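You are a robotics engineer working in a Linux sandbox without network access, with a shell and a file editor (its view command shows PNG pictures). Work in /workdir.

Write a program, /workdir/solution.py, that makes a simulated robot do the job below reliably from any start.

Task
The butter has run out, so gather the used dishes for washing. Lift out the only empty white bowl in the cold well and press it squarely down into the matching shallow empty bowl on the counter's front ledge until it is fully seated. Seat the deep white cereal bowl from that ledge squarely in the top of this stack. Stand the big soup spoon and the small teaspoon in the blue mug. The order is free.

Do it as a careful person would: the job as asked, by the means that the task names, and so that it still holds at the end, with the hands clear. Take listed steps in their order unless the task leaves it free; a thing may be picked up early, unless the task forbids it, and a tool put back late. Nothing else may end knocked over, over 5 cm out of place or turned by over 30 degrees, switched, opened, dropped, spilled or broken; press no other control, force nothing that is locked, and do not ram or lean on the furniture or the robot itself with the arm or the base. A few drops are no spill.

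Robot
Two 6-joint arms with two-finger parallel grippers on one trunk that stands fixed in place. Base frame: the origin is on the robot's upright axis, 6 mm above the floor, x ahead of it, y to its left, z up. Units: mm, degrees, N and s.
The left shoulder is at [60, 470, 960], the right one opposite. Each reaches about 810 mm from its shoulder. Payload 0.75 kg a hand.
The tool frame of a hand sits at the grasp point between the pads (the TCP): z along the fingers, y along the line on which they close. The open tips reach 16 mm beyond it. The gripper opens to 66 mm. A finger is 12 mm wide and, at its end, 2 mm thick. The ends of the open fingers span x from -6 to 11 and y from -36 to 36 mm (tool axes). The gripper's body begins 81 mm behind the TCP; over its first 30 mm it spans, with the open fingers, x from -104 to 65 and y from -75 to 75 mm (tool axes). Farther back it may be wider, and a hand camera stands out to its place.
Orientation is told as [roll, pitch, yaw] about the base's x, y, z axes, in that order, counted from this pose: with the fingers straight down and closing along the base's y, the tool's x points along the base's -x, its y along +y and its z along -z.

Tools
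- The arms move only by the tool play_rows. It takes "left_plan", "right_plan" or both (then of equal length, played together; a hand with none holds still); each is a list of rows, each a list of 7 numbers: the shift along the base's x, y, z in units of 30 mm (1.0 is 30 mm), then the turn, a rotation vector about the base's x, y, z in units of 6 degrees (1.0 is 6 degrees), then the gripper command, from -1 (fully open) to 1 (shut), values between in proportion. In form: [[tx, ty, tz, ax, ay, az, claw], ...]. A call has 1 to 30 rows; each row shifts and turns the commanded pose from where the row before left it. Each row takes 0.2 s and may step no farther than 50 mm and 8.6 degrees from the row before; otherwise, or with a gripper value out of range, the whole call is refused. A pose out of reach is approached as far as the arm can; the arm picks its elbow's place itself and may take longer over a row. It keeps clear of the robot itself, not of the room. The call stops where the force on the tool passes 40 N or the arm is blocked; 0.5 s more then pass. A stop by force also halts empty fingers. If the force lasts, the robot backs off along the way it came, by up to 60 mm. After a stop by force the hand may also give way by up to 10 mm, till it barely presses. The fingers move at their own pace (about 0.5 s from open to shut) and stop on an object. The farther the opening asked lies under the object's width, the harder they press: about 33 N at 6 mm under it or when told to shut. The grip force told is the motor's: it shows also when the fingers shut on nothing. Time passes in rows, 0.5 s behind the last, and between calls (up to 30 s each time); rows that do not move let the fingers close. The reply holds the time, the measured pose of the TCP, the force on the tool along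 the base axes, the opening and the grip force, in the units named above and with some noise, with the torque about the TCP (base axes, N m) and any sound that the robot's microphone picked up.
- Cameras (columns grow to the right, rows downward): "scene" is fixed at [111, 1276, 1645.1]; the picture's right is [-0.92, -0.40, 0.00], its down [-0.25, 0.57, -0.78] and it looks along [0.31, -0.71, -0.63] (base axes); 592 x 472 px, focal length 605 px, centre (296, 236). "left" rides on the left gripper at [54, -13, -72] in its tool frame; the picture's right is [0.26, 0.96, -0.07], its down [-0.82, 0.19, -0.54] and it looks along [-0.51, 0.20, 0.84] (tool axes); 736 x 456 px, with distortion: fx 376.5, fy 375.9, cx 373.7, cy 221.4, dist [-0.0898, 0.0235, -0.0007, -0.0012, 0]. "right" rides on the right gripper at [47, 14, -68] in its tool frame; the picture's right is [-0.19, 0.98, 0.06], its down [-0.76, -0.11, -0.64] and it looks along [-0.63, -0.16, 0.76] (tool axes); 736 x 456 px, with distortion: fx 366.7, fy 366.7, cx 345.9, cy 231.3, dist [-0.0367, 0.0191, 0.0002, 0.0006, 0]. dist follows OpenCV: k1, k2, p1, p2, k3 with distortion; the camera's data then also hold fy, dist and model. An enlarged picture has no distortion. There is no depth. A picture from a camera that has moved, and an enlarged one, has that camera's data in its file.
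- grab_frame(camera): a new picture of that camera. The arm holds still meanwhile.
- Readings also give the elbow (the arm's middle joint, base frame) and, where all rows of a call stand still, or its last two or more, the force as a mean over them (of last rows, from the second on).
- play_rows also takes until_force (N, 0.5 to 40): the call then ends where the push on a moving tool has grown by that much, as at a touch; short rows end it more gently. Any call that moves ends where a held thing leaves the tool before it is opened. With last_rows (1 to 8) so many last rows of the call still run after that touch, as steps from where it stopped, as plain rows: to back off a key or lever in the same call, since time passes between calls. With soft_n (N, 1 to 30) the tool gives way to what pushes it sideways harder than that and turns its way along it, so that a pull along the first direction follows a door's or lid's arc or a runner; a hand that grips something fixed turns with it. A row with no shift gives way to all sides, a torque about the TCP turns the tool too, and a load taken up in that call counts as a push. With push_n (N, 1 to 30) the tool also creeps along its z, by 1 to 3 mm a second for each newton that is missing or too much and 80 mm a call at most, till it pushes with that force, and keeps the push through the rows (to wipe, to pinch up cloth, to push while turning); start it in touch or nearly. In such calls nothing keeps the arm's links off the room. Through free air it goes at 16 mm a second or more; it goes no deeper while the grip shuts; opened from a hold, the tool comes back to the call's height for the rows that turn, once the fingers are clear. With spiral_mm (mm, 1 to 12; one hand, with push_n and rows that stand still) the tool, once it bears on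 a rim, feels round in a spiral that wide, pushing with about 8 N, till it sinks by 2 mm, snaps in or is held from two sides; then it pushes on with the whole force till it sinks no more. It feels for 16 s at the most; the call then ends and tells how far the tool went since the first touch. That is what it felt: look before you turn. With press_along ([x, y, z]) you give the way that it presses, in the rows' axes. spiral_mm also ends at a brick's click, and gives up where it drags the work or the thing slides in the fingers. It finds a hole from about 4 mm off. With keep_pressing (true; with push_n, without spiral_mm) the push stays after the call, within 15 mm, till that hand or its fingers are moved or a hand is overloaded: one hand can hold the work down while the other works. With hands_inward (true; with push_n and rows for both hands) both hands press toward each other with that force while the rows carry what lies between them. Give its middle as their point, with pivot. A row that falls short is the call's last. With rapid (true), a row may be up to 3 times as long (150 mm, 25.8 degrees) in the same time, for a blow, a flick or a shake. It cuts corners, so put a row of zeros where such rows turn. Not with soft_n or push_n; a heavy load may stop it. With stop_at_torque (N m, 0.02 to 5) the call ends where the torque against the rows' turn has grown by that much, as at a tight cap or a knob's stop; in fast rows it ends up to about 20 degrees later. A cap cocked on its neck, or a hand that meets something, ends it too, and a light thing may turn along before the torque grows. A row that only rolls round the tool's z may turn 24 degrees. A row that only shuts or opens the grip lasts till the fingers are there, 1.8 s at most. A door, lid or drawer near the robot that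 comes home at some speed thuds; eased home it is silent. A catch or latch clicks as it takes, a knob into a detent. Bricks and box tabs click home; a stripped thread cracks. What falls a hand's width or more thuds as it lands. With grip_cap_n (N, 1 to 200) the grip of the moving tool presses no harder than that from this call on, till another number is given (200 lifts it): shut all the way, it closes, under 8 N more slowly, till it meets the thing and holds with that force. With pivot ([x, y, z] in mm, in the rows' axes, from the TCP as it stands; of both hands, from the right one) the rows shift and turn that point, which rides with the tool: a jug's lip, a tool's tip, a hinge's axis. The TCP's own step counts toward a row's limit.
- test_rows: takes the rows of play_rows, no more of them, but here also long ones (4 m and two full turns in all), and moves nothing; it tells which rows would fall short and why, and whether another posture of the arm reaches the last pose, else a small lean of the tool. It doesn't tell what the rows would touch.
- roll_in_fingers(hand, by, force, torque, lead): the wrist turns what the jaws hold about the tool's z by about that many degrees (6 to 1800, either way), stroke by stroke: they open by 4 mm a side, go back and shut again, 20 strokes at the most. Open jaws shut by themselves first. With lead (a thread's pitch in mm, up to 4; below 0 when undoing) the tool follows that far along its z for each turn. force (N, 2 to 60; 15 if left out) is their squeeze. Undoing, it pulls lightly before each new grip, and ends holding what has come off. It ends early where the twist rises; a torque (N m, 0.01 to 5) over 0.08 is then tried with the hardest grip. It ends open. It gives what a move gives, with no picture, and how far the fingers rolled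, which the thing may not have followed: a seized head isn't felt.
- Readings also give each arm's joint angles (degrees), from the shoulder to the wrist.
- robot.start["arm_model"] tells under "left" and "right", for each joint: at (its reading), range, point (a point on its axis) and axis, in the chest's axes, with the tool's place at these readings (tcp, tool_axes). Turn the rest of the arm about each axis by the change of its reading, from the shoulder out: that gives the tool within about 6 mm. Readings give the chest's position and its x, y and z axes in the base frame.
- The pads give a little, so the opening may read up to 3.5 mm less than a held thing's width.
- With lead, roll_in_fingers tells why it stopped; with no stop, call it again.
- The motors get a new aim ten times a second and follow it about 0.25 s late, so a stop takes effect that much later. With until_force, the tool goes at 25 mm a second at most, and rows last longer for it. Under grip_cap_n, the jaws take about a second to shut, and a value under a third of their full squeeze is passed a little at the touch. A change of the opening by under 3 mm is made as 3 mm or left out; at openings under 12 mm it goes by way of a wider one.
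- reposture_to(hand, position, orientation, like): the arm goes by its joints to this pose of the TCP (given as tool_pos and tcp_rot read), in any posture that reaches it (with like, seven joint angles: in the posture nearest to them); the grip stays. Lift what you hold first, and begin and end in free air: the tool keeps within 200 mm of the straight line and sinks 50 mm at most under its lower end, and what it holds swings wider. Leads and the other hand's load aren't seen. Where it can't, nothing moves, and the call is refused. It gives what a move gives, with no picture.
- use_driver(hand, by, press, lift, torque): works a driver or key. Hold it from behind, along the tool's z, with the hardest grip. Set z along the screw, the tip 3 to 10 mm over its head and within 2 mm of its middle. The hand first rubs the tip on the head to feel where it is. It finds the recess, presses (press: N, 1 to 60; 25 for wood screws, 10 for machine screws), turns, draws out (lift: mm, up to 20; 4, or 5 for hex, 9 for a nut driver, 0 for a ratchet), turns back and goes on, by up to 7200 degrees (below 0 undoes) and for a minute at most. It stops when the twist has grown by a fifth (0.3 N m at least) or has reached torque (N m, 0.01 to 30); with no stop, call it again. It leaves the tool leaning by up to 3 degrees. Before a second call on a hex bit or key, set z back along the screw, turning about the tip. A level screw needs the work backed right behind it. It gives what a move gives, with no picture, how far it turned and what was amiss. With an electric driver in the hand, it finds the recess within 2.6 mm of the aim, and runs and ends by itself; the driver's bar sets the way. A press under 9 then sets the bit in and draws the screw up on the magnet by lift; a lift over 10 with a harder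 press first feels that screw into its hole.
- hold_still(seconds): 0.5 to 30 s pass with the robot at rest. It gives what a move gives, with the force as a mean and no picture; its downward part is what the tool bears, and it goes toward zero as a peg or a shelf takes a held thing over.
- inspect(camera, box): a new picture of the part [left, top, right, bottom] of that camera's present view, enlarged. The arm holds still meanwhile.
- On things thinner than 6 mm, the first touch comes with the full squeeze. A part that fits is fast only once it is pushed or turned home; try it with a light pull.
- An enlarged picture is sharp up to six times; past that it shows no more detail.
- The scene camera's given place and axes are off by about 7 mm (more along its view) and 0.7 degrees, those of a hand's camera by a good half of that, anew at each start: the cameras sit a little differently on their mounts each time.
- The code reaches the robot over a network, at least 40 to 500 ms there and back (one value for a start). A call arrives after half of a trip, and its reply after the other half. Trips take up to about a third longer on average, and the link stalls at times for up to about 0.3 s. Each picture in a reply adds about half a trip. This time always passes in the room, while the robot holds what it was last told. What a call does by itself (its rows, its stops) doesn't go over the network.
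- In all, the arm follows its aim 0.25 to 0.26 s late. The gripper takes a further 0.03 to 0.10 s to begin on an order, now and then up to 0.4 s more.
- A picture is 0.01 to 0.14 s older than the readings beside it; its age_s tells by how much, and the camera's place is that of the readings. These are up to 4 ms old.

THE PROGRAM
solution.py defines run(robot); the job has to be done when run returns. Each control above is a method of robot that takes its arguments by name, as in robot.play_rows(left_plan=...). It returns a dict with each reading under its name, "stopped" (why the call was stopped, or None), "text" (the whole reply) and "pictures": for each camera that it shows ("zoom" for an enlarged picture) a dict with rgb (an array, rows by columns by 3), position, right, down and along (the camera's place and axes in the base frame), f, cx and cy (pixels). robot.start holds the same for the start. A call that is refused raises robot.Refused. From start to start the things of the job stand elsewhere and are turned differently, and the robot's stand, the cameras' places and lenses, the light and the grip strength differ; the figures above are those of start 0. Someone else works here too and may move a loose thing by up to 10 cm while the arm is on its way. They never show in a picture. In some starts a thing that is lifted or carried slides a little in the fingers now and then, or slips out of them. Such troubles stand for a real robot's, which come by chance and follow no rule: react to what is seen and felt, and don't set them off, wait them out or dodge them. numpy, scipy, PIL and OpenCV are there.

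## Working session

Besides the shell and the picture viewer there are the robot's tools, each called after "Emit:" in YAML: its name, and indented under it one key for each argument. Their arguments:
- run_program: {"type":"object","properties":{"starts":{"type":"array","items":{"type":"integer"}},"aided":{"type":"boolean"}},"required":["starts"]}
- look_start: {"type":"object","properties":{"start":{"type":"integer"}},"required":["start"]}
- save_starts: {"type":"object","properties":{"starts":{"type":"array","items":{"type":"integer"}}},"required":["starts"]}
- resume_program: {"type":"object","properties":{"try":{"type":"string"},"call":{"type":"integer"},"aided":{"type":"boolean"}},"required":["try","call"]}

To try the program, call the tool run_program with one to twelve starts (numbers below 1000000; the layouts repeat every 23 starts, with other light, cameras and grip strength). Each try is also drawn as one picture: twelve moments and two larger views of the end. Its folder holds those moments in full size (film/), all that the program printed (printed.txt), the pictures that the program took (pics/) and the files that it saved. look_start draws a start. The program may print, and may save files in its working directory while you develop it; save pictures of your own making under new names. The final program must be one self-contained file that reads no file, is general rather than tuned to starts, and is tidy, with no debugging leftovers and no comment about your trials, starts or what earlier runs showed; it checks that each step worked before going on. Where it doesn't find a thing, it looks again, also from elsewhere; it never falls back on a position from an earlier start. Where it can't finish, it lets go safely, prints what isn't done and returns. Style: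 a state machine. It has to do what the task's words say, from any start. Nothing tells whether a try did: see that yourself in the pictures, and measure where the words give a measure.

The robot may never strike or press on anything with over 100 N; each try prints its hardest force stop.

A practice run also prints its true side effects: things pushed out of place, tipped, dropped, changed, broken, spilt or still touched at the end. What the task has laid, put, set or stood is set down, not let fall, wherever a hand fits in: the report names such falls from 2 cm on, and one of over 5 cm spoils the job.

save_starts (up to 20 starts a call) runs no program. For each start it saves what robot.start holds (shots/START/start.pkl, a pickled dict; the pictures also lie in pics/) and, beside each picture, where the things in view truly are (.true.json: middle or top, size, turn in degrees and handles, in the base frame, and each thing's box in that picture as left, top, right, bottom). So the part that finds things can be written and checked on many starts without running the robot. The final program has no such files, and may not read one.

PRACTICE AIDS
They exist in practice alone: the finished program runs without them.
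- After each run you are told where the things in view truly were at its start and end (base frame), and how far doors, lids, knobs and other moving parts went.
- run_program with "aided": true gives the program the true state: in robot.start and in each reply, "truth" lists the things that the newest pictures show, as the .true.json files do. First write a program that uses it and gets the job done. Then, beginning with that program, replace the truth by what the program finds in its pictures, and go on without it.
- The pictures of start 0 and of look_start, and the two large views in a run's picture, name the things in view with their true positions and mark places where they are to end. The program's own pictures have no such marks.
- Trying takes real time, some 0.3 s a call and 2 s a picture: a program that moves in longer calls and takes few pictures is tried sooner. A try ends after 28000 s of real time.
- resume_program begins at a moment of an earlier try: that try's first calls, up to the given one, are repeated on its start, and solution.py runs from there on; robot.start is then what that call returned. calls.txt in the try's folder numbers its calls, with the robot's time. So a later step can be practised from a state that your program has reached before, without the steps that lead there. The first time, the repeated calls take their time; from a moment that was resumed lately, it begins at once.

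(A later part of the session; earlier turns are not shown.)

```bash
cd /workdir && cat src_024/i_job.py
```

```text
# ------------------------------------------------------------------ the job

class Job:
    """The state machine. Each state is a method that returns the next one."""

    MOST_SETBACKS = 8
    LEVEL = 2.0  # a tilt that isn't worth correcting
    SQUARE = 3.5  # the most that a seated bowl may tilt

    def __init__(self, robot):
        self.room = room = Room(robot)
        self.troubles = (Setback, robot.Refused)
        self.todo = {room: self.look_round, room.butter: self.find_bowl, room.cereal: self.find_bowl,
                     **{spoon: self.find_spoon for spoon in room.spoons}}
        self.setbacks = dict.fromkeys(self.todo, 0)
        self.doubted, self.fallbacks = [], []
        self.item = self.arm = self.grasp = self.held = self.place = self.missing_at = None

    def run(self):
        state = self.choose
        while state:
            try:
                state = state()
            except self.troubles as trouble:
                print(f"Setback: {trouble}")
                state, self.missing_at = self.recover, getattr(trouble, "place", None)

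    def choose(self):
        """Goes on with the first thing that is left to do and not given up."""
        room = self.room
        for item, state in self.todo.items():
            waits = room in self.todo or (item is room.cereal and room.stack is room.base)
            if self.setbacks[item] < self.MOST_SETBACKS and (item is room or not waits):
                self.item, self.missing_at = item, self.missing_at if item is self.item else None
                return state
        return self.finish

    def done(self):
        del self.todo[self.item]
        return self.choose

    def doubt(self, place):
        """Turns back for a fresh look at the thing in work, unless one has already shown it in this place."""
        if all(norm(place - other) > 8 for other in self.doubted):
            self.doubted.append(place)
            raise Setback(f"the {self.item.name} is not seen where it was")

    def pick_up(self, points, heights, carry):
        """Shuts the fingers on the thing that these points lie on, lifts it and goes on to `carry`."""
        self.arm.grip(0)
        self.arm.load = self.held.apply(points)
        self.fallbacks = [carry, carry, self.put_back, self.put_down, self.finish]
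        self.arm.lift(heights)
        return carry

    def look_round(self):
        self.room.map_out()
        return self.done

    def find_bowl(self):
        """Looks where a bowl stands or has fallen, and chooses the arm and the grasp."""
        room, bowl = self.room, self.item
        lost = bowl.rim if self.missing_at is None else self.missing_at
        if not bowl.known and not room.seek_fallen(bowl, lost):
            if norm(level(lost - room.stack.rim)) > 1.6 * bowl.shape.radius:
                raise Setback(f"the {bowl.name} is not found", lost)
            return self.count_in_stack
        self.arm = arm = room.use(room.nearest_arm(bowl.rim, room.stack.rim))
        room.locate(bowl, arm)
        self.grasp = bowl_grasp(arm, bowl)
        if self.grasp.clearance < -5:
            raise Setback(f"the {bowl.name} can't be reached")
        return self.take_bowl

    def take_bowl(self):
        """Pinches the wall of a bowl, if a last look shows it still in its place."""
        room, arm, bowl, grasp = self.room, self.arm, self.item, self.grasp
        arm.opening = RIM_GAP
        arm.travel(arm.raised(grasp.pose, 150), 20)
        if not arm.lower(grasp.pose, (110, 75, 45)):
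            raise Setback(f"the way down to the {bowl.name} is blocked")
        if not (room.stands_still(bowl, room.zoom(bowl.rim, 130)) or room.stands_still(bowl, room.shoot(arm.side))):
            self.doubt(bowl.rim)
        arm.lower(grasp.pose, (20, 6, 0))
        arm.ease_down(grasp.pose.p[2] + 3)
        if arm.pose.p[2] > grasp.pose.p[2] + 6:
            raise Setback(f"the fingers don't get over the {bowl.name}'s rim")
        self.held = grasp.held.shifted(arm.pose.local(grasp.pose.p) * [1, 0, 1])
        bowl.known = False
        return self.pick_up(bowl.shape.skin, (25, 60, 120, 190) if bowl.height < 0 else (25, 50), self.carry_bowl)

    def carry_bowl(self):
        """Brings a bowl over the stack, and looks how it hangs and where the stack is."""
        room, arm, bowl = self.room, self.arm, self.item
        for _ in range(4):
            seat = room.stack.rim + UP * bowl.shape.nesting
            self.place = placing_pose(room, arm, self.held, all_round(seat), room.stack, 80)
            tool = self.place.times(self.held.inverse())
            arm.travel(arm.raised(tool, 110), 20)
            arm.lower(tool, (80, 62))
            held, seen = room.held_bowl(arm, bowl.shape, self.held)
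            if held:
                self.held, arm.load = held, held.apply(bowl.shape.skin)
            if not seen:
                room.find_again(room.stack, arm)
            if norm(level(room.stack.rim - seat)) < 15:
                return self.nest_bowl
        raise Setback(f"the {room.stack.name} doesn't stand still")

    def nest_bowl(self):
        """Lowers a bowl into the stack, as level as the arm can hold it, and lets go."""
        room, arm, bowl = self.room, self.arm, self.item
        seat = room.stack.rim + UP * bowl.shape.nesting
        hanging = Pose(seat, arm.pose.R @ self.held.R)
        places = (hanging.towards(Pose(seat, self.place.R), share) for share in (1, 0.7, 0.4))
        place = next((p for p in places if handiest(room, arm, self.held, [p], room.stack, 20, 0)[1]), hanging)
        tool = place.times(self.held.inverse()).shifted(UP * max(16 - bowl.shape.nesting, 1))
        above = arm.pose.apply(self.held.p)[2] - seat[2]
        if not arm.lower(tool, [height for height in (45, 30, 18) if height < above] + [10]):
            raise Setback(f"the {bowl.name} doesn't go into the stack")
        arm.lower(tool, (4, 0))
        arm.let_go(10, 50)
        arm.lift((50,))
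        return self.count_in_stack

    def count_in_stack(self):
        self.room.add_to_stack(self.item)
        self.todo[self.item] = self.square_bowl
        return self.square_bowl

    def square_bowl(self):
        """Eases down the high side of a bowl that sits askew."""
        room, bowl = self.room, self.item
        for share in (1, 0.7, 0.7):
            pose = room.top_of_stack(self.arm)
            if pose.tilt < self.LEVEL:
                break
            high = unit(np.cross(np.cross(pose.R[:, 2], UP), pose.R[:, 2])) * (bowl.shape.radius - 2)
            with self.fingers_over(pose.p + high, bearing(high) + np.array([0, 180])) as tool:
                self.arm.ease_down(tool.p[2] - share * high[2])
        return self.press_bowl

    def press_bowl(self):
        """Presses on the floor of a bowl, then checks that it is down in its seat and level."""
        room, arm, bowl = self.room, self.arm, self.item
        with self.fingers_over(bowl.rim - UP * bowl.shape.depth, range(0, 360, 10)) as tool:
            arm.press(18, 3)
            above_seat = arm.pose.p[2] - tool.p[2]
        if abs(above_seat) > 7:
            raise Setback(f"the {bowl.name} is not felt at the depth of its seat")
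        if room.top_of_stack(arm).tilt > self.SQUARE:
            raise Setback(f"the {bowl.name} sits askew")
        return self.done

    @contextlib.contextmanager
    def fingers_over(self, point, yaws):
        """Holds the shut fingers just over a point of the stack; gives the tool's pose with them on it."""
        room, arm = self.room, self.arm
        tips = Pose(np.array([2.5, 0, TIP]), FINGERS_DOWN)
        lean = arm.raised(Pose(point, turn([0, 0, arm.bearing_to(point)]) @ FINGERS_DOWN), 110).R
        lean = turn(1.3 * swing_between(-UP, lean[:, 2]))
        places = [Pose(point, lean @ turn([0, 0, yaw])) for yaw in yaws]
        tool = placing_pose(room, arm, tips, places, room.stack, 60).times(tips.inverse())
        clear = max(room.stack.rim[2] - point[2], 0) + 45
        arm.opening = 0
        arm.travel(arm.raised(tool, clear), 20)
        arm.lower(tool, (25, 12))
        yield tool
        arm.lift((30, clear))

    def find_spoon(self):
        """Looks where a spoon lies, and chooses the arm and the grasp."""
        room, spoon, near = self.room, self.item, self.missing_at
        spoon.backdrop = spoon.backdrop or room.mug_picture()
        if near is not None and norm(level(near - room.mug.rim)) < MUG_BORE:
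            self.place = standing_poses(spoon.shape, room.mug, ways=[unit(level(self.arm.pose.p - near))])[0]
            return self.count_in_mug
        if not spoon.pose and not room.seek_spoons(spoon, near):
            if not spoon.hunches:
                raise Setback(f"the {spoon.name} is not found")
            spoon.pose = top_rated(spoon.hunches)
        arm = room.nearest_arm(spoon.pose.p)
        with contextlib.suppress(Setback):
            arm = spoon_plan(room, spoon)[0]
        self.arm = room.use(arm)
        room.locate_spoon(spoon, arm)
        taker, self.grasp, self.place = spoon_plan(room, spoon, arm)
        if taker is not arm:
            raise Setback(f"the {spoon.name} lies better for the other arm")
        return self.take_spoon

    def take_spoon(self):
        """Pinches the handle of a spoon, if a last look shows it still in its place."""
        room, arm, spoon, self.held = self.room, self.arm, self.item, self.grasp.held
        arm.opening = HANDLE_GAP
        arm.travel(arm.raised(self.grasp.pose, 110), 20)
        if not arm.lower(self.grasp.pose, (75, 45)):
            raise Setback(f"the way down to the {spoon.name} is blocked")
        if not room.sight_handle(spoon, room.shoot(arm.side)):
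            self.doubt(spoon.pose.p)
        arm.lower(spoon.pose.times(self.held.inverse()), (25, 12, 6))
        arm.press(3, 1.6)
        spoon.pose = None
        return self.pick_up(spoon.shape.outline[::3], (20, 45), self.shift_spoon if self.place else self.view_spoon)

    def shift_spoon(self):
        """Lays a spoon where an arm can pinch it the right way for the mug."""
        arm, tool = self.arm, self.place.times(self.held.inverse())
        arm.travel(arm.raised(tool, 45), 20)
        arm.set_down(tool)
        self.item.pose, self.missing_at = self.place, None
        self.setbacks[self.item] += 0.5
        return self.choose

    def view_spoon(self):
        """Turns a spoon head down near the mug, and looks how it hangs in the fingers."""
        room, arm, shape, held = self.room, self.arm, self.item.shape, self.grasp.held
        tool = pose_in_mug(room, arm, shape, held).times(held.inverse())
        poses = showing_poses(room, arm, arm.raised(tool, OVER_MUG + 60))
        pictures, tools = [], []
        for pose in poses:
            arm.travel(pose, 20)
            pictures.append(room.zoom((poses[0].p + poses[1].p) / 2 - UP * 25, 150))
            tools.append(arm.pose)
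        self.held = hanging_spoon(pictures, tools, shape, held) or held
        arm.load = self.held.apply(shape.outline[::3])
        return self.carry_spoon

    def carry_spoon(self):
        """Brings a spoon over the mug, and looks where the mug is."""
        room, arm, spoon, mug = self.room, self.arm, self.item, self.room.mug
        for _ in range(4):
            rim = mug.rim
            self.place = pose_in_mug(room, arm, spoon.shape, self.held)
            tool = self.place.times(self.held.inverse())
            if clear_of_rim(tool, mug).p[2] > tool.p[2] + 20:
                raise Setback(f"the {spoon.name} is held too near its head to reach the mug's floor")
            arm.travel(arm.raised(tool, OVER_MUG + 60), 20)
            arm.lower(tool, (OVER_MUG + 25, OVER_MUG + 5))
            if not room.observe(room.zoom(rim + UP * 30, 170), [mug]):
                room.find_again(mug, arm)
            self.place = self.place.shifted(mug.rim - rim)
            if norm(mug.rim - rim) < 10:
                return self.stand_spoon
        raise Setback("the mug doesn't stand still")

    def stand_spoon(self):
        """Lowers a spoon into the mug, working it past one that is already there."""
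        room, arm, spoon = self.room, self.arm, self.item
        if not arm.lower(self.place.times(self.held.inverse()), (MUG_DEPTH + 8, 78, 60)):
            raise Setback(f"the {spoon.name} doesn't go into the mug")
        rim = room.mug.rim
        room.observe(room.zoom(rim, 170), [room.mug])
        if norm(room.mug.rim - rim) > 15:
            raise Setback("the mug has been moved")
        free, ahead = room.free_side_of_mug(), unit(level(self.place.R[:, 2]))
        onward = ahead if free @ ahead > -0.3 else -0.7 * ahead
        for step, near_enough in ((0, 12), (7, 16), (14, 25), (-14, 25), (14, 42)):
            self.place = standing_poses(spoon.shape, room.mug, 8 * free + step * onward, ways=[-ahead])[0]
            tool = clear_of_rim(self.place.times(self.held.inverse()), room.mug)
            arm.lower(tool, (40, 24, 11, 4, 0))
            if arm.pose.p[2] - tool.p[2] < near_enough:
                break
        else:
            raise Setback(f"the {spoon.name} doesn't get down to the mug's floor")
        arm.let_go(16, 60, 20)
        arm.lift((50,))
        return self.count_in_mug

    def count_in_mug(self):
        self.item.pose, self.item.in_mug = self.place, True
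        self.todo[self.item] = self.check_spoon
        return self.check_spoon

    def check_spoon(self):
        """Makes sure that a spoon stands in the mug: it is seen there, or else nowhere on the ledge."""
        room, spoon = self.room, self.item
        if room.sight_in_mug(spoon):
            return self.done
        room.locate(room.mug, room.use(self.arm))
        lying = Spoon(spoon.name, spoon.shape)
        if room.seek_spoons(lying, room.mug.rim):
            spoon.pose, spoon.in_mug, self.todo[spoon] = lying.pose, False, self.find_spoon
            raise Setback(f"the {spoon.name} has missed the mug")
        print(f"The {spoon.name} is not clearly seen in the mug, but lies nowhere else.")
        return self.done

    def recover(self):
        """Gets the hand clear. If it still holds something, it tries twice more and then puts it back."""
        self.setbacks[self.item] += 1
        arm = self.arm
        if arm and len(arm.load):
            self.missing_at = arm.pose.apply(self.held.p)
        with contextlib.suppress(*self.troubles):
            while arm and arm.lowest < self.room.survey.counter + 105 and arm.lift((50,)) > 10:
                pass
        return self.fallbacks.pop(0) if arm and len(arm.load) else self.choose

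    def put_back(self):
        arm, tool = self.arm, self.grasp.pose
        arm.travel(arm.raised(tool, 45 if tool.p[2] > self.room.survey.counter else 190), 20)
        arm.set_down(tool)
        self.missing_at = tool.p
        return self.recover

    def put_down(self):
        arm = self.arm
        arm.set_down(arm.pose.shifted(UP * (self.room.survey.counter - arm.lowest)))
        return self.recover

    def finish(self):
        for arm in self.room.arms.values():
            with contextlib.suppress(*self.troubles):
                self.room.park(arm)
        left = [item.name for item in self.todo if item is not self.room]
        print("Not done: " + ", ".join(left) if left else "All done.")


def run(robot):
    """Does the job, and prints whether all of it is done."""
    Job(robot).run()
```

```bash
cd /workdir && cat dev/stops.py; cat dev/lifts.sh; cat src/z_dev.py; ls runs/030_start113; head -c 1500 runs/030_start113/calls.txt
```

```text
import glob,re,sys,collections
for f in sorted(sum((glob.glob(f'/workdir/runs/{r}_*/log.txt') for r in sys.argv[1:]),[])):
    st='';out=collections.OrderedDict(); grip=[]; 
    for l in open(f):
        if l.startswith('STATE'): w=l.split(); st=w[1]+':'+w[2][:3]
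        m=re.search(r'bend (-?\d+) gap ([\d.]+)',l)
        if m:
            if 'FORCE' in l: out.setdefault(st,[]).append(int(m[1]))
            if re.search(r' [lr] 0  at',l) and st.startswith('take'): grip.append(st[-3:]+m[1])
    s=int(re.search(r'start(\d+)',f)[1])
    print(s,'L%d'%(s%23),' '.join(grip),'|',' '.join(f'{k}{v}'.replace(' ','') for k,v in out.items()))
#!/bin/bash
for d in "$@"; do echo == $d; sed -n '/STATE take_bowl/,/STATE nest/p' /workdir/runs/$d/log.txt | grep -e play -e STATE -e SETB -e held_bowl | awk '/STATE take/{p=0} / [lr] 0  at/{p=1} p' | sed -E 's/stopped in row/row/; s/\((left|right) hand\): FORCE at//; s/(err \[[^]]*\]) \[[^]]*\]/\1/; s/ +/ /g; s/play //; s/\.[0-9]* ?\]/]/g; s/\.[0-9]* / /g' | cut -c1-100; done


import pickle, time, traceback
np.set_printoptions(precision=1, suppress=True, linewidth=220)
def log(*a):
    with open('log.txt','a') as f: print(*a,file=f)
TN={'shallow bowl':'spare bowl','blue mug':'mug'}
class Dev: T={}; fresh={}; calls=0; job=None; n=0; t=0
def note_truth(r):
    Dev.fresh={}
    for t in r.get('truth') or []:
        if 'centre' in t and 'size' in t:
            if t['name']=='mug' and t['size'][2]!=95: continue
            if t['name']=='mug' and 'cereal bowl' in Dev.T and norm(np.subtract(t['centre'],Dev.T.get('spare bowl',Dev.T['cereal bowl'])['centre']))>(480 if 'spare bowl' in Dev.T else 680): continue
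            old=Dev.T.get(t['name']); Dev.T[t['name']]=Dev.fresh[t['name']]=t
            if old and t['name'] in ('mug','spare bowl','butter bowl','cereal bowl','teaspoon','soup spoon') and (norm(np.subtract(t['centre'],old['centre']))>1.9 or abs(t['tilt']-old['tilt'])>1):
                log('  TRUE',t['name'],t['centre'],'moved',np.subtract(t['centre'],old['centre']),'yaw',t['yaw'],'tilt',t['tilt'],'z',t['foot_top_z'])
def rim_of(n):
    t=Dev.T[n]; f=np.array([*t['centre'][:2],t['foot_top_z'][1]])
    if n=='mug': f-=18.4*heading(t['yaw'])
    return f
class Spy:
    def __init__(s,robot): s.r=robot; s.start=robot.start; s.Refused=robot.Refused; note_truth(robot.start); note_truth(robot.start)
    def __getattr__(s,k):
        def f(**kw):
            r=getattr(s.r,k)(**kw); Dev.calls+=1; Dev.t=r.get('time',Dev.t)
            if r.get('pictures'): note_truth(r)
            if r.get('stopped') and 'passed its limit' not in r['stopped']: log('  STOPPED',r['stopped'][:250])
            for l in r.get('text','').split('\n'):
                if 'sound' in l or 'heard' in l: log('  SOUND',l[:200])
            return r
        return f
_play=Arm.play
def play(self,poses,rest=0,**o):
    r='SLIP'
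    try:
        r=_play(self,poses,rest,**o); return r
    finally: log('     play',Dev.calls,self.side[0],len(poses),o or '','at',self.pose.p,'err',(self.pose.p-poses[-1].p) if len(poses) else '',turn_vector(self.pose.R@poses[-1].R.T) if len(poses) else '','F',self.force,'bend',round(self.told_joints[2]-self.kinematics.crank),'gap',self.gap,(r or '').replace('(the readings are from after the stop); the commanded pose is now the measured one','').replace('the force on the tool passed its limit','FORCE'))
Arm.play=play
def wrap(cls,name,after):
    f=getattr(cls,name)
    def g(self,*a,**k):
        r=f(self,*a,**k); after(self,r,*a); return r
    setattr(cls,name,g)
def keep(pic,tag,**extra):
    d=dict(pic.__dict__); d.update(pose=tuple(pic.pose),told=tuple(pic.told),tool=pic.tool and tuple(pic.tool),rgb=pic.rgb.astype(np.uint8),tone=None,soft=None,free=pic.free.astype(np.uint8))
    j=Dev.job; room=j.room
    pickle.dump(dict(pic=d,T=dict(Dev.T),tool=j.arm and tuple(j.arm.pose),held=j.held and tuple(j.held),item=getattr(j.item,'name',''),rims={x.name:x.rim for x in room.known},counter=room.counter and tuple(room.counter),handle=room.handle,spoons={s.name:(tuple(s.pose),s.in_mug) for s in room.spoons if s.pose},**extra),open(f'k{Dev.calls:03d}_{tag}.pkl','wb'))
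def held_err(tag):
    j=Dev.job; n=getattr(j.item,'name','')
    if n in Dev.fresh and j.arm and len(j.arm.load):
        P=j.arm.pose.times(j.held); t=Dev.fresh[n]; c=P.apply([0,0,t['size'][2]/2*(1 if 'spoon' in n else -1)])
        log('  HELD',tag,n,'err',c-t['centre'],'in tool',(c-t['centre'])@j.arm.pose.R,'tilt',round(angle_between(P.R[:,2],UP),1),t['tilt'])
def shot(self,pic,*a): keep(pic,Dev.state+'_'+pic.camera[0]); held_err('pic')
wrap(Room,'shoot',shot)
wrap(Room,'sight',lambda s,f,dish,pic,*a: f and log('    sight',pic.camera,dish.name,f'{f.support:.2f} {f.seen:.2f}',f.pose.p-dish.rim,turn_vector(f.pose.R)[:2]))
def still(s,r,dish,pic):
    f=fit_vessel(s.unhidden(dish,pic),dish.shape,dish.pose,7,(3,3,2),.5); log('  still',pic.camera,r,f and f'{f.support:.2f} {f.seen:.2f} {f.pose.p-dish.rim}')
wrap(Room,'stands_still',still)
wrap(Room,'spot_food',lambda s,r,pic: log('  food',[(d.top-s.butter.rim)@np.array([s.counter.inward,s.counter.along]).T for d in s.others.values()],'wall',round(s.counter.beyond_edge(s.butter.rim))))
def spoon_err(sp):
    if sp.name not in Dev.T or not sp.pose: return ''
    t=Dev.T[sp.name]; return f"{sp.name} err {-sp.pose.local(t['centre'])+[0,0,t['size'][2]/2]} yaw {(bearing(sp.pose.R[:,0])-t['yaw']+180)%360-180:.1f}"
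wrap(Room,'spot_spoons',lambda s,r,*a: log('  spoons',*[spoon_err(x) or x.name for x in r]))
wrap(Room,'sight_handle',lambda s,r,sp,pic: log('  handle',r,spoon_err(sp)))
_si=spoons_in
def spoons_in(*a):
    r=_si(*a); log('    quality',a[1].length,[round(float(f.quality),2) for f in sorted(r,key=lambda f:-f.quality)[:3]]); return r
_rh=risen_handle
def risen_handle(pic,bg,sh,poses):
    r=_rh(pic,bg,sh,poses); im=np.repeat((pic.changes_since(bg)*255).astype(np.uint8)[...,None],3,2)
    if r:
        for u in pic.project(r.apply([sh.handle_point(k) for k in range(0,int(sh.length-85),6)])): cv2.circle(im,np.rint(u).astype(int).tolist(),1,(0,0,255),-1)
    cv2.imwrite(f'risen{Dev.calls}.png',np.hstack([pic.rgb[...,::-1].astype(np.uint8),im])); return r
_sl=hanging_spoon
_tr=top_rated
def top_rated(p):
    p=list(p); Dev.top=max([x[0] for x in p if x[1] is not None],default=0); return _tr(p)
def hanging_spoon(pics,tools,sh,held):
    r=_sl(pics,tools,sh,held); t=Dev.fresh.get(Dev.job.item.name); P=r and tools[1].times(r)
    log('  slid',f'{Dev.top:.2f} side {abs(tools[1].R[:,1]@unit(level(tools[1].p-pics[1].pose.p))):.2f}',r and f'along {held.local(UP*10)[0]-r.local(UP*10)[0]:.0f} pitch {turn_vector(held.R.T@r.R)[1]:.0f}',r and t and f"ERR {P.local(t['centre'])[0]:.0f} {P.tilt-t['tilt']:.0f}")
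    im=np.repeat((pics[1].changes_since(pics[0])*255).astype(np.uint8)[...,None],3,2)
    for tool in tools:
        for u in pics[1].project(tool.times(r or held).apply(sh.outline)): cv2.circle(im,np.rint(u).astype(int).tolist(),0,(0,0,255),-1)
    cv2.imwrite(f'hang{Dev.calls}.png',np.hstack([pics[1].rgb[...,::-1].astype(np.uint8),im]))
    return r
wrap(Room,'sight_in_mug',lambda s,r,sp: log('  in mug',r,spoon_err(sp)))
wrap(Room,'held_bowl',lambda s,r,arm,sh,held: log('  held_bowl',r[0] and (r[0].p-held.p,round(angle_between(r[0].R[:,2],held.R[:,2]),1)),'stack seen',r[1]))
wrap(Room,'top_of_stack',lambda s,r,arm: log('  top tilt',np.degrees(r.R[:2,2]),'true',Dev.T.get(s.stack.name,{}).get('tilt')))
wrap(Arm,'press',lambda s,r,f,t: f>10 and log('  pressed',f,'at',round(s.pose.apply([2.5,0,16])[2]-Dev.job.item.rim[2]+Dev.job.item.shape.depth,1)))
wrap(Arm,'ease_down',lambda s,r,z: log('  eased',round(s.pose.p[2]-z,1),s.force))
wrap(Room,'seek_fallen',lambda s,r,b,a: log('  FALLEN',r,b.rim,round(b.pose.tilt,1),Dev.T.get(b.name)))
wrap(Room,'find_again',lambda s,r,b,a: log('  AGAIN',b.name))
def report(room):
    log('  ERR',*[f'{d.name[:4]}{d.place[1]} {d.rim-rim_of(TN.get(d.name,d.name))}'+(f' FALLEN centre {d.pose.apply([0,0,-d.shape.height/2])} tilt {d.pose.tilt:.0f}' if d.fallen else '') for d in room.known if TN.get(d.name,d.name) in Dev.T],'counter',round(room.survey.counter,1))
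def state_logger(name):
    f=getattr(Job,name)
    def g(self):
        Dev.state=name; log('STATE',name,getattr(self.item,'name',''),'call',Dev.calls,'t',Dev.t,'cpu',round(time.process_time()))
        try: r=f(self)
        except Exception as e:
            log('SETBACK',repr(e)); raise
        if name in ('look_round','find_bowl','find_spoon','carry_bowl','carry_spoon'): report(self.room); held_err('end')
        if name.startswith('find') and self.grasp:
            g_=self.grasp; log('  GRASP',self.arm.side,f'{g_.score:.0f} clear {g_.clearance:.0f}',g_.pose.p,'fingers',g_.held.R[2],'q',self.arm.joints_at(g_.pose),'turns',turn_vector(g_.pose.times(g_.held).R)[:2],'relay',self.place.p if name=='find_spoon' and self.place else None)
        return r
    setattr(Job,name,g)
for n in list(vars(Job)):
    if n.endswith(('_bowl','_spoon','_round')) or n in ('recover','finish','put_back','put_down'): state_logger(n)
def run(robot):
    Dev.job=Job(Spy(robot))
    if SKIP_BOWLS: del Dev.job.todo[Dev.job.room.butter],Dev.job.todo[Dev.job.room.cereal]
    if ONLY_BUTTER:
        for k in (Dev.job.room.cereal,*Dev.job.room.spoons): del Dev.job.todo[k]
    Dev.job.run()
ONLY_BUTTER=True
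SKIP_BOWLS=False
FAULTS={}
def faulty(name):
    f=getattr(Job,name)
    def g(self):
        key=(name,self.item.name)
        if FAULTS.get(key,0)>0:
            FAULTS[key]-=1; log('SETBACK injected',key); raise Setback('injected')
        return f(self)
    setattr(Job,name,g)
for n in ('nest_bowl','stand_spoon'): faulty(n)

calls.txt
film
film.png
pics
printed.txt
solution.py
1 0.1 s grab_frame
2 1.1 s inspect
3 1.4 s inspect
4 1.6 s inspect
5 1.8 s inspect
6 2.1 s inspect
7 5.8 s play_rows
8 6.0 s grab_frame
9 9.7 s play_rows
10 9.8 s grab_frame
11 13.8 s play_rows
12 13.9 s grab_frame
13 18.7 s play_rows
14 18.9 s grab_frame
15 25.7 s play_rows
16 26.6 s play_rows
17 26.7 s grab_frame
18 30.6 s play_rows
19 30.8 s grab_frame
20 31.2 s inspect
21 31.5 s inspect
22 37.2 s play_rows
23 37.4 s grab_frame
24 41.6 s play_rows
25 42.9 s play_rows
26 44.2 s play_rows
27 45.3 s play_rows
28 45.4 s inspect
29 46.6 s play_rows
30 47.4 s play_rows
31 48.3 s play_rows
32 49.2 s play_rows
33 50.6 s play_rows
34 51.5 s play_rows
35 52.3 s play_rows
36 53.1 s play_rows
37 54.0 s play_rows
38 54.8 s play_rows
39 55.7 s play_rows
40 56.5 s play_rows
41 57.4 s play_rows
42 58.2 s play_rows
43 59.0 s play_rows
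44 59.9 s play_rows
45 60.7 s play_rows
46 61.5 s play_rows
47 62.5 s play_rows
48 66.3 s play_rows
49 68.1 s play_rows
50 69.7 s play_rows
51 71.4 s play_rows
52 72.6 s play_rows
53 74.2 s play_rows
54 76.9 s play_rows
55 77.0 s grab_frame
56 81.3 s play_rows
57 82.5 s play_rows
58 83.5 s play_rows
59 84.6 s play_rows
60 84.7 s inspect
61 85.7 s play_rows
62 86.6 s play_rows
63 87.4 s play_rows
64 88.9 s play_rows
65 90.1 s play_rows
66 91.6 s play_rows
67 93.5 s play_rows
68 94.5 s play_rows
69 98.3 s play_rows
70 99.3 s play_rows
71 100.8 s play_rows
72 102.1 s play_rows
73 108.8 s play_rows
74 110.8 s play_rows
75 111.8 s play_rows
76 112.8 s play_rows
77
```

View /workdir/runs/030_start113/film.png

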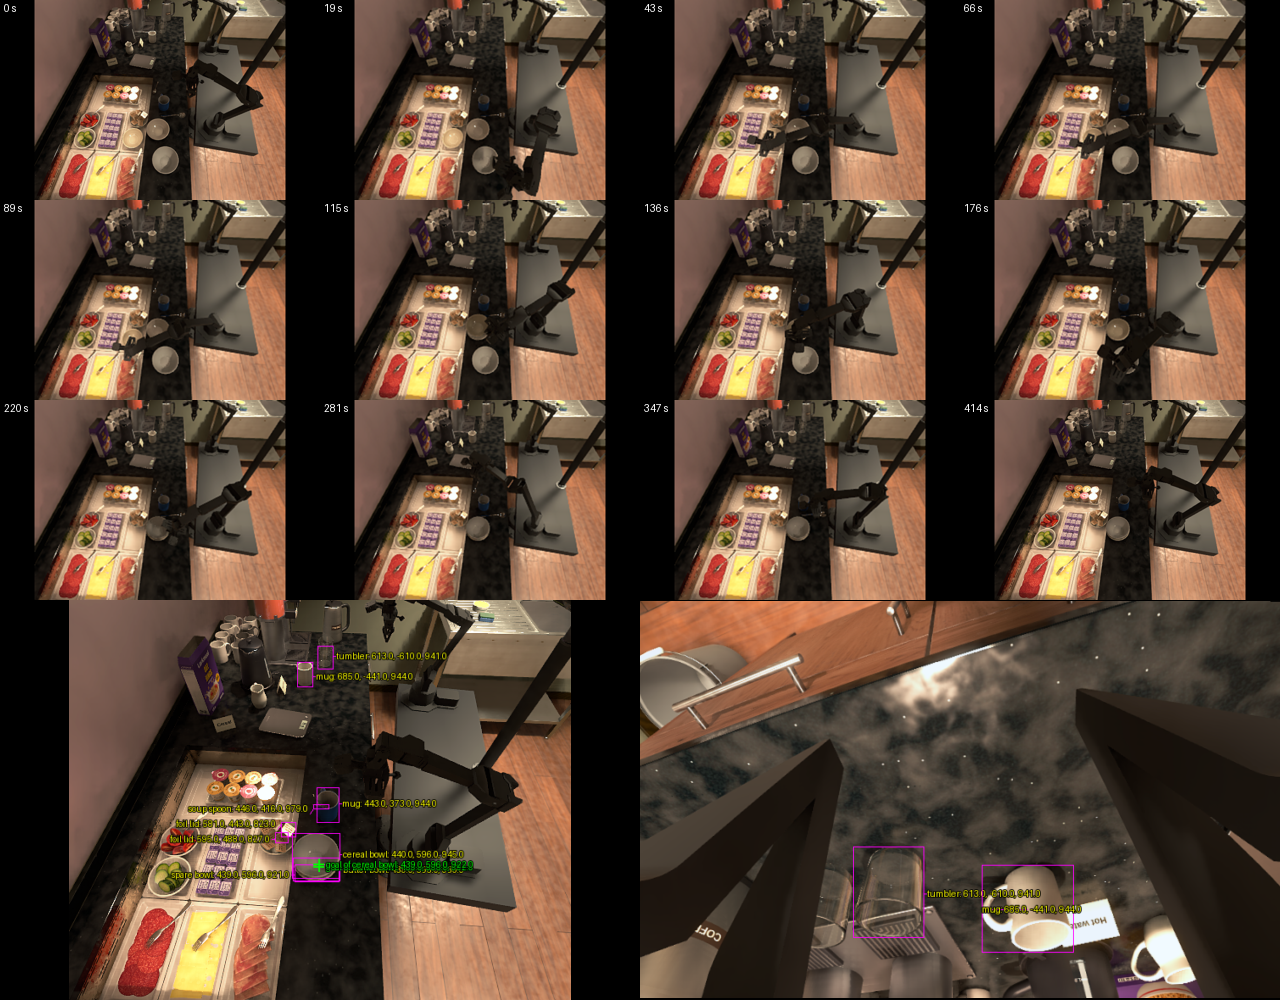

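```bash
cd /workdir && cp -r src src_hop && cp src_024/f_arm.py src/f_arm.py && ./build.sh && grep -n "ONLY_BUTTER" solution.py && cat dev/brief.sh
```

```text
2194 solution.py
2179:    if ONLY_BUTTER:
2182:ONLY_BUTTER=True
#!/bin/bash
for d in "$@"; do echo "== $d"; grep -e SETBACK -e "GRASP" -e held_bowl -e "top tilt" -e pressed -e eased -e " slid" -e FALLEN -e AGAIN -e "in mug" -e SLIP -e "TRUE mug" -e "TRUE spare" -e "still" -e SOUND -e "HELD pic .*bowl" -e "l 0  at.*gap [1-9]\.[0-9] " -e "r 0  at.*gap [1-9]\.[0-9] " /workdir/runs/$d/log.txt | sed -E 's/ +play.*gap/ gap/; s/ fingers.*turns/ turns/; s/array|np.float64|relay None//g; s/err \[[^]]*\] in tool//; s/ +/ /g' | sed -E "s/HELD pic [a-z]* bowl//; s/stack seen True//; s/TRUE spare bowl [^m]*/base /; s/ z \[.*//" | grep -v "still scene True" | cut -c1-110 | awk '/GRASP|SETBACK/{printf "\n"} {printf "%s;", $0} END{print ""}'; done
```

Emit:
run_program:
  starts: [112,113,117,119]
  aided: true

```text
start 112: the program ran to its end; ended at 137 s after 81 calls; force stops 8, the hardest at 40 N; side effects: none; picture: runs/031_start112/film.png
truly, at the start (base frame, mm): butter bowl middle [608.0, 589.0, 799.0], turned -89.0 degrees; spare bowl top [404.0, 543.0, 914.0], turned -87.0 degrees; cereal bowl middle [410.0, 727.0, 942.0], turned 173.0 degrees; butter bowl top [608.0, 589.0, 780.0], turned -89.0 degrees; soup spoon middle [319.0, 357.0, 917.0], turned 73.0 degrees; mug top [442.0, 331.0, 915.0], turned -108.0 degrees; teaspoon middle [339.0, 189.0, 915.0], turned -95.0 degrees; mug middle [436.0, 314.0, 955.0], turned -108.0 degrees; spare bowl middle [404.0, 543.0, 933.0], turned -87.0 degrees; foil lid middle [572.0, 394.0, 835.0], its own corners [[544.0, 387.0, 837.0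], [584.0, 366.0, 844.0], [600.0, 400.0, 834.0], [561.0, 419.0, 827.0]], 100% lying open; cream cheese portion middle [572.0, 391.0, 827.0], turned -26.0 degrees; foil lid middle [588.0, 437.0, 839.0], its own corners [[564.0, 434.0, 824.0], [581.0, 419.0, 864.0], [613.0, 441.0, 855.0], [595.0, 454.0, 817.0]], 64% lying open; cream cheese portion middle [592.0, 431.0, 835.0], turned -38.0 degrees; foil lid middle [585.0, 467.0, 833.0], its own corners [[563.0, 485.0, 827.0], [572.0, 440.0, 824.0], [607.0, 450.0, 840.0], [596.0, 492.0, 842.0]], 100% lying open; foil lid middle [601.0, 399.0, 836.0], its own corners [[592.0, 383.0, 858.0], [612.0, 423.0, 852.0], [611.0, 415.0, 814.0], [591.0, 377.0, 821.0]], 21% lying open; cream cheese portion middle [609.0, 395.0, 836.0], turned 62.0 degrees
truly, at the end (base frame, mm): butter bowl middle [402.0, 547.0, 943.0], turned -55.0 degrees; cereal bowl middle [410.0, 727.0, 942.0], turned 173.0 degrees; butter bowl top [402.0, 547.0, 925.0], turned -55.0 degrees; soup spoon middle [319.0, 357.0, 917.0], turned 73.0 degrees; mug top [442.0, 331.0, 915.0], turned -108.0 degrees; teaspoon middle [339.0, 189.0, 915.0], turned -95.0 degrees; spare bowl middle [402.0, 547.0, 933.0], turned -84.0 degrees; mug middle [436.0, 314.0, 955.0], turned -108.0 degrees; tumbler middle [574.0, -659.0, 957.0], turned -85.0 degrees; mug middle [651.0, -492.0, 955.0], turned -105.0 degrees; foil lid middle [572.0, 394.0, 835.0], its own corners [[544.0, 387.0, 837.0], [584.0, 366.0, 844.0], [600.0, 400.0, 834.0], [561.0, 419.0, 827.0]], 100% lying open; foil lid middle [588.0, 437.0, 839.0], its own corners [[564.0, 434.0, 824.0], [581.0, 419.0, 863.0], [613.0, 441.0, 854.0], [595.0, 455.0, 817.0]], 64% lying open; foil lid middle [585.0, 467.0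, 833.0], its own corners [[563.0, 485.0, 827.0], [572.0, 440.0, 824.0], [607.0, 450.0, 840.0], [596.0, 492.0, 842.0]], 100% lying open; cream cheese portion middle [572.0, 391.0, 827.0], turned -26.0 degrees; cream cheese portion middle [592.0, 431.0, 835.0], turned -39.0 degrees; cream cheese portion middle [588.0, 468.0, 826.0], turned -76.0 degrees
truly, parts that move: kitchen scale tare button slides from 0 (shut) to 2 (open) mm: -0 at the start, -0 to -0 on the way, -0 at the end
All done.

start 113: the program ran to its end; ended at 196 s after 137 calls; force stops 12, the hardest at 40 N; side effects: none; picture: runs/031_start113/film.png
truly, at the start (base frame, mm): butter bowl middle [619.0, 634.0, 787.0], turned -83.0 degrees; spare bowl top [440.0, 592.0, 902.0], turned -178.0 degrees; cereal bowl middle [363.0, 778.0, 930.0], turned -104.0 degrees; butter bowl top [619.0, 634.0, 768.0], turned -83.0 degrees; soup spoon middle [354.0, 454.0, 906.0], turned -170.0 degrees; teaspoon middle [527.0, 214.0, 903.0], turned 86.0 degrees; mug middle [443.0, 373.0, 944.0], turned -65.0 degrees; spare bowl middle [440.0, 592.0, 921.0], turned -178.0 degrees; tumbler middle [613.0, -610.0, 941.0], turned -84.0 degrees; mug middle [685.0, -441.0, 944.0], turned -104.0 degrees
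truly, at the end (base frame, mm): butter bowl middle [436.0, 592.0, 930.0], turned 3.0 degrees; spare bowl top [436.0, 592.0, 902.0], turned -177.0 degrees; cereal bowl middle [363.0, 778.0, 930.0], turned -104.0 degrees; butter bowl top [436.0, 592.0, 911.0], turned 3.0 degrees; soup spoon middle [354.0, 454.0, 906.0], turned -170.0 degrees; teaspoon middle [527.0, 214.0, 903.0], turned 86.0 degrees; mug middle [443.0, 373.0, 944.0], turned -65.0 degrees; spare bowl middle [436.0, 592.0, 921.0], turned -177.0 degrees; tumbler middle [613.0, -610.0, 941.0], turned -84.0 degrees; foil lid middle [581.0, 443.0, 823.0], its own corners [[553.0, 436.0, 825.0], [593.0, 416.0, 832.0], [608.0, 451.0, 822.0], [569.0, 468.0, 816.0]], 100% lying open; cream cheese portion middle [581.0, 441.0, 815.0], turned -24.0 degrees; foil lid middle [595.0, 489.0, 827.0], its own corners [[571.0, 486.0, 811.0], [586.0, 471.0, 851.0], [619.0, 491.0, 843.0], [603.0, 505.0, 805.0]], 64% lying open; mug middle [685.0, -441.0, 944.0], turned -104.0 degrees
truly, parts that move: cold well thermostat turns from -75 (shut) to 75 (open) degrees: -25 at the start, -25 to -25 on the way, -25 at the end; cooling switch turns from -10 (shut) to 10 (open) degrees: 10 at the start, 10 to 10 on the way, 10 at the end
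Setback: the fingers don't get over the butter bowl's rim
All done.

start 117: the program ran to its end; ended at 137 s after 90 calls; force stops 1, the hardest at 40 N; side effects: none; picture: runs/031_start117/film.png
truly, at the start (base frame, mm): butter bowl middle [655.0, -315.0, 790.0], turned -93.0 degrees; spare bowl top [472.0, -337.0, 905.0], turned -93.0 degrees; cereal bowl middle [481.0, -138.0, 933.0], turned -172.0 degrees; butter bowl top [655.0, -315.0, 771.0], turned -93.0 degrees; soup spoon middle [311.0, -553.0, 909.0], turned -60.0 degrees; teaspoon middle [307.0, -750.0, 907.0], turned -141.0 degrees; mug middle [467.0, -612.0, 947.0], turned 93.0 degrees; spare bowl middle [472.0, -337.0, 924.0], turned -93.0 degrees; side plate middle [491.0, 377.0, 940.0], turned -101.0 degrees; side plate middle [490.0, 377.0, 934.0], turned -106.0 degrees; side plate middle [490.0, 377.0, 928.0], turned -95.0 degrees; side plate middle [491.0, 377.0, 922.0], turned -94.0 degrees; side plate middle [491.0, 378.0, 916.0], turned -100.0 degrees; side plate middle [490.0, 377.0, 909.0], turned -114.0 degrees; foil lid middle [590.0, -500.0, 827.0], its own corners [[561.0, -501.0, 829.0], [596.0, -529.0, 836.0], [619.0, -499.0, 825.0], [584.0, -473.0, 819.0]], 100% lying open; foil lid middle [614.0, -460.0, 831.0], its own corners [[590.0, -459.0, 816.0], [603.0, -477.0, 855.0], [639.0, -462.0, 846.0], [624.0, -445.0, 809.0]], 64% lying open
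truly, at the end (base frame, mm): butter bowl middle [470.0, -334.0, 933.0], turned -31.0 degrees; spare bowl top [470.0, -334.0, 905.0], turned -91.0 degrees; cereal bowl middle [481.0, -138.0, 933.0], turned -172.0 degrees; butter bowl top [470.0, -334.0, 914.0], turned -31.0 degrees; soup spoon middle [311.0, -553.0, 909.0], turned -60.0 degrees; teaspoon middle [307.0, -750.0, 907.0], turned -141.0 degrees; side plate middle [491.0, 377.0, 940.0], turned -101.0 degrees; side plate middle [490.0, 377.0, 934.0], turned -106.0 degrees; side plate middle [490.0, 377.0, 928.0], turned -95.0 degrees; mug middle [467.0, -612.0, 947.0], turned 93.0 degrees; side plate middle [491.0, 377.0, 922.0], turned -94.0 degrees; spare bowl middle [470.0, -334.0, 924.0], turned -91.0 degrees; side plate middle [491.0, 378.0, 916.0], turned -100.0 degrees; side plate middle [490.0, 377.0, 909.0], turned -114.0 degrees; foil lid middle [590.0, -500.0, 827.0], its own corners [[561.0, -501.0, 829.0], [596.0, -529.0, 836.0], [619.0, -499.0, 825.0], [584.0, -473.0, 819.0]], 100% lying open
All done.

start 119: the program ran to its end; ended at 155 s after 97 calls; force stops 9, the hardest at 40 N; side effects: none; picture: runs/031_start119/film.png
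truly, at the start (base frame, mm): butter bowl middle [715.0, 315.0, 800.0], turned -91.0 degrees; spare bowl top [500.0, 294.0, 915.0], turned -97.0 degrees; cereal bowl middle [518.0, 474.0, 943.0], turned 100.0 degrees; butter bowl top [715.0, 315.0, 781.0], turned -91.0 degrees; soup spoon middle [368.0, 107.0, 919.0], turned 78.0 degrees; teaspoon middle [543.0, -170.0, 917.0], turned 108.0 degrees; spare bowl middle [500.0, 294.0, 934.0], turned -97.0 degrees; mug middle [525.0, 80.0, 957.0], turned 82.0 degrees; cold well thermostat middle [343.0, 527.0, 800.0], turned to -25.0 degrees (shut -75.0, open 75.0); fridge switch middle [318.0, 93.0, 802.0], turned to 10.0 degrees (shut -10.0, open 10.0); glass cupboard drawer middle [486.0, -531.0, 789.0], slid to 0.0 (shut 0.0, open 475.0); cooling switch middle [356.0, 612.0, 802.0], turned to 10.0 degrees (shut -10.0, open 10.0)
truly, at the end (base frame, mm): butter bowl middle [493.0, 296.0, 943.0], turned -36.0 degrees; spare bowl top [493.0, 296.0, 915.0], turned -96.0 degrees; cereal bowl middle [518.0, 474.0, 943.0], turned 100.0 degrees; butter bowl top [493.0, 296.0, 924.0], turned -36.0 degrees; soup spoon middle [368.0, 107.0, 919.0], turned 78.0 degrees; teaspoon middle [543.0, -170.0, 917.0], turned 108.0 degrees; spare bowl middle [493.0, 296.0, 934.0], turned -96.0 degrees; glass cupboard drawer middle [486.0, -531.0, 789.0], slid to 0.0 (shut 0.0, open 475.0)
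truly, parts that move: cold well thermostat turns from -75 (shut) to 75 (open) degrees: -25 at the start, -25 to -25 on the way, -25 at the end; fridge switch turns from -10 (shut) to 10 (open) degrees: 10 at the start, 10 to 10 on the way, 10 at the end; glass cupboard drawer slides from 0 (shut) to 475 (open) mm: 0 at the start, 0 to 0 on the way, 0 at the end; cooling switch turns from -10 (shut) to 10 (open) degrees: 10 at the start, 10 to 10 on the way, 10 at the end
All done.
```

```bash
cd /workdir && sed -n '/STATE find_bowl/,/STATE nest/p' runs/031_start113/log.txt | grep -v "sight " | sed -E 's/stopped in row/row/; s/\((left|right) hand\): FORCE at//; s/ +/ /g; s/play //' | cut -c1-190
```

```text
STATE find_bowl butter bowl call 21 t 30.4 cpu 4
 22 l 17 at [ 572.8 621.8 1022.1] err [ 1. -0.9 3.6] [ 0.4 -0.2 0.2] F [-30.3 -14.5 -11.8] bend 23 gap 66.1 
 ERR shal2 [7.2 0.9 1.5] cere2 [5.7 0.8 3.2] butt1 [ 9.9 -1.4 -8.1] blue1 [ 8.4 -0.8 3.1] counter 898.6
 GRASP left 26 clear 26 [633.7 705.1 800.7] fingers [ 0.3 -0.4 -0.8] q [ 31.2 63.9 38.8 -29.7 73.7 37.5] turns [ 6.3 -0.2] relay None
STATE take_bowl butter bowl call 23 t 36.9 cpu 5
 24 l 9 at [633.2 704.9 950.1] err [-0.5 -0.3 -0.7] [ 0. 0.2 -0.1] F [-28.7 -16.9 -4.1] bend 17 gap 40.0 
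 25 l 2 at [633.5 706.9 912.5] err [-0.3 1.8 1.7] [ 0.3 -0.3 0.2] F [-24.6 -14.2 -2.3] bend 14 gap 40.0 
 26 l 2 at [633.4 705.7 880.9] err [-0.3 0.6 5.2] [ 0.2 -0.3 -0.1] F [6.9 4.3 5.7] bend 21 gap 40.0 
 27 l 2 at [635.3 705.7 842. ] err [ 1.6 0.6 -3.7] [-0.1 0.2 0.1] F [6.3 5. 5.1] bend 23 gap 40.0 
 still scene True 0.79 0.58 [-0. -0.4 0.2]
 29 l 2 at [633.6 705.2 819.9] err [-0.1 0.1 -0.8] [-0.1 0.2 -0. ] F [6.7 4.3 5. ] bend 26 gap 40.0 
 30 l 1 at [634.2 705.5 807.8] err [0.5 0.4 1.1] [ 0. -0.1 0.1] F [7.4 4.7 6.1] bend 27 gap 39.8 
 31 l 1 at [634.6 706.4 807.5] err [0.8 1.3 6.8] [-0.3 -0.6 0.2] F [ 8.4 8. 12.2] bend 27 gap 38.9 
 32 l 1 at [635. 706.6 807.2] err [1.2 1.5 6.5] [ 0.1 -0.7 0.1] F [-8.6 -2.3 16.9] bend 27 gap 38.6 
 eased 3.1 [-21.6 -9.2 25. ]
SETBACK Setback("the fingers don't get over the butter bowl's rim")
STATE recover butter bowl call 47 t 61.4 cpu 5
 48 l 5 at [630. 701.3 820.9] err [ -7.3 -5.8 -35.9] [-0.5 2.1 -0.4] F [14. 9.3 -7. ] bend 28 gap 40.0 
 49 l 5 at [629.4 700.6 868. ] err [-0.6 -0.7 -2.9] [-0.3 0.4 0.1] F [-1.1 -0.5 -8.7] bend 24 gap 40.0 
 50 l 5 at [629.4 700.1 924.2] err [-0. -0.5 6.2] [-0. -0.2 -0.2] F [-25.6 -14.5 -3.4] bend 11 gap 40.0 
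 51 l 5 at [629.6 700. 962.9] err [ 0.2 -0. -11.3] [-0.3 1.1 0.1] F [-3.9 -2.1 0.6] bend 18 gap 40.0 row 5 40 N 
 52 l 1 at [630.9 699.4 969.9] err [ 1.5 -0.7 -4.2] [-0.2 0.3 -0.2] F [25.2 14.8 2.1] bend 17 gap 40.0 
 53 l 5 at [631.6 699.7 974.6] err [ 0.8 0.3 -45.3] [-2. 4.9 0.2] F [-12.4 -6.7 -4.8] bend 18 gap 40.0 row 1 40 N 
 54 l 4 at [631.8 699.6 983.2] err [ 0.9 0.2 -36.7] [-1.6 3.9 0.1] F [-5.1 -1.3 1.5] bend 18 gap 40.0 row 4 40 N 
 55 l 4 at [632.9 699.5 997.8] err [ 2. 0.1 -22.1] [-1. 2. 0.2] F [4. 2.4 2.1] bend 19 gap 40.0 row 7 40 N 
 56 l 2 at [632.3 699.5 999.4] err [ 1.4 0.1 -20.6] [-0.8 1.7 0.2] F [14. 9. 6.7] bend 20 gap 40.0 row 4 40 N 
 57 l 5 at [ 633.9 699.7 1050.4] err [1.6 0.3 1. ] [ 0.1 -0.4 -0. ] F [12.6 7.4 -0.8] bend 19 gap 40.0 
STATE find_bowl butter bowl call 57 t 78.6 cpu 5
 58 l 9 at [ 572.7 621.4 1013.4] err [0.2 0.7 2.3] [ 0.1 -0. -0. ] F [29.6 13.4 5.2] bend 25 gap 66.1 
 TRUE butter bowl [621.0, 634.0, 787.0] moved [2. 0. 0.] yaw -84.0 tilt 0 z [762.0, 812.0]
 ERR shal2 [7.7 0.7 1.1] cere2 [6.2 0.6 2.8] butt1 [ 8.8 -1.7 -8.9] blue1 [ 8.8 -1.2 2.7] counter 898.2
 GRASP left 26 clear 29 [636. 704.8 799.8] fingers [ 0.3 -0.4 -0.8] q [ 30.8 64.2 37.9 -28.3 73.6 38. ] turns [ 7.9 -0.4] relay None
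STATE take_bowl butter bowl call 59 t 81.2 cpu 7
 60 l 9 at [634. 703.6 953.4] err [-2. -1.2 3.6] [ 0.2 0.1 -0. ] F [-28.4 -17.5 -5. ] bend 18 gap 40.0 
 61 l 3 at [636.9 705.1 910.1] err [1. 0.3 0.3] [-0. -0.5 -0.2] F [7.7 4.2 6.1] bend 20 gap 40.0 
 62 l 2 at [633.7 706.5 873.3] err [-2.2 1.7 -1.5] [0. 0.6 0.2] F [-24.7 -13.4 0.5] bend 20 gap 40.0 
 63 l 2 at [638.4 705.3 847.2] err [2.4 0.6 2.3] [-0. -0.3 0. ] F [4.7 3.7 5.3] bend 22 gap 40.0 
 still scene True 0.82 0.55 [ 1.6 -0. 0.3]
 65 l 2 at [636.2 703.5 821.1] err [ 0.2 -1.3 1.3] [ 0. -0.3 -0.2] F [5.6 5.3 5.5] bend 27 gap 40.0 
 66 l 1 at [635.7 702.9 804.9] err [-0.3 -1.9 -1. ] [-0.5 0.4 -0. ] F [-28.8 -17.8 4.9] bend 26 gap 39.5 
 67 l 1 at [638.3 703.2 804.9] err [ 2.3 -1.6 5.1] [-0.2 -0.5 -0.1] F [6.6 3.3 9.4] bend 26 gap 39.2 
 68 l 1 at [639.3 702.1 802.2] err [ 3.3 -2.7 2.4] [-0. -0.7 -0. ] F [20.5 10.8 11.5] bend 27 gap 38.4 
 eased -0.6 [20.5 10.8 11.5]
 69 l 0 at [638.9 702.8 802.3] err F [14.9 6.6 10.3] bend 27 gap 7.3 
 70 l 3 at [632.5 702.2 812.4] err [ -6.5 -0.6 -15. ] [0.1 1.8 0.1] F [ 1.2 -0.9 -6.3] bend 28 gap 5.9 
 71 l 5 at [636.2 706.7 855.2] err [-2.7 3.9 -7.1] [ 0.8 0.5 -0.4] F [11.6 6.8 -9.2] bend 23 gap 4.5 
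 72 l 6 at [640.1 704.2 921.8] err [ 1.2 1.3 -0.6] [-0.5 0.3 -0. ] F [27.6 17. -4. ] bend 14 gap 4.5 
 73 l 6 at [640.1 705. 936.7] err [ 1.2 2.2 -55.6] [-1.6 4.4 -0.1] F [-6.3 -4.1 0.5] bend 16 gap 4.5 row 3 40 N 
 74 l 5 at [639.5 704. 958.5] err [ 0.6 1.2 -33.8] [-0.8 3. -0.3] F [-26.9 -15.5 -8.4] bend 16 gap 4.5 row 11 40 N 
 75 l 3 at [640.4 702.4 982.2] err [ 1.5 -0.4 -10.1] [-0.2 0.6 -0.2] F [ 0.2 0.5 -11.7] bend 17 gap 4.5 
STATE carry_bowl butter bowl call 75 t 105.3 cpu 7
 76 l 19 at [635.4 701.3 996.6] err [260.2 99. -66.9] [ 13.9 3.5 -85. ] F [-31.5 -19.6 -12.1] bend 20 gap 4.5 row 3 40 N 
 77 l 18 at [630.7 701.4 980.6] err [255.5 99. -82.8] [ 12.2 4.4 -84.2] F [-31. -17.8 -10.7] bend 26 gap 4.5 row 4 40 N 
 78 l 18 at [627.5 698.8 976.4] err [252.3 96.5 -87. ] [ 10.1 6.2 -81.1] F [-25.6 -16.6 -9.2] bend 28 gap 4.5 row 4 40 N 
 79 l 18 at [623.6 698.5 972.3] err [248.4 96.1 -91.1] [ 8.4 7.6 -78.3] F [-29.2 -17. -11.4] bend 30 gap 4.2 row 4 40 N 
 80 l 17 at [618.5 697.7 969.8] err [243.4 95.3 -93.7] [ 6.6 8.9 -75.4] F [-10.2 -6.1 -2. ] bend 32 gap 4.2 row 4 40 N 
 82 l 17 at [ 378.1 603.1 1064.6] err [2.9 0.7 1.2] [0.8 0.6 0.2] F [13.3 4.8 5.2] bend 106 gap 4.2 
 83 l 2 at [ 374.5 601.4 1034.6] err [-0.7 -0.9 1.2] [-0.2 -0. 0.4] F [11.5 1.3 3.2] bend 112 gap 4.2 
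 84 l 1 at [ 375.7 602.6 1019.3] err [0.6 0.3 3.9] [ 0.2 -0.4 -0.2] F [ 0.9 -0.4 6.1] bend 115 gap 4.2 
 TRUE butter bowl [432.0, 597.0, 993.0] moved [-189. -37. 206.] yaw 8.0 tilt 9 z [952.0, 1034.0]
 HELD pic butter bowl err [16.4 -4.2 3.5] in tool [ 4.3 -16.5 2.9] tilt 0.5 9
 held_bowl (array([2.7, 9. , 7. ]), np.float64(8.6)) stack seen True
 ERR shal2 [7.8 0.8 1.1] cere2 [6.2 0.6 2.9] blue1 [ 8.8 -1.1 2.7] counter 898.2
 HELD end butter bowl err [ 8.2 -2.8 -6.9] in tool [ 5.6 -4.4 8.5] tilt 8.2 9
STATE nest_bowl butter bowl call 85 t 125.7 cpu 8
```

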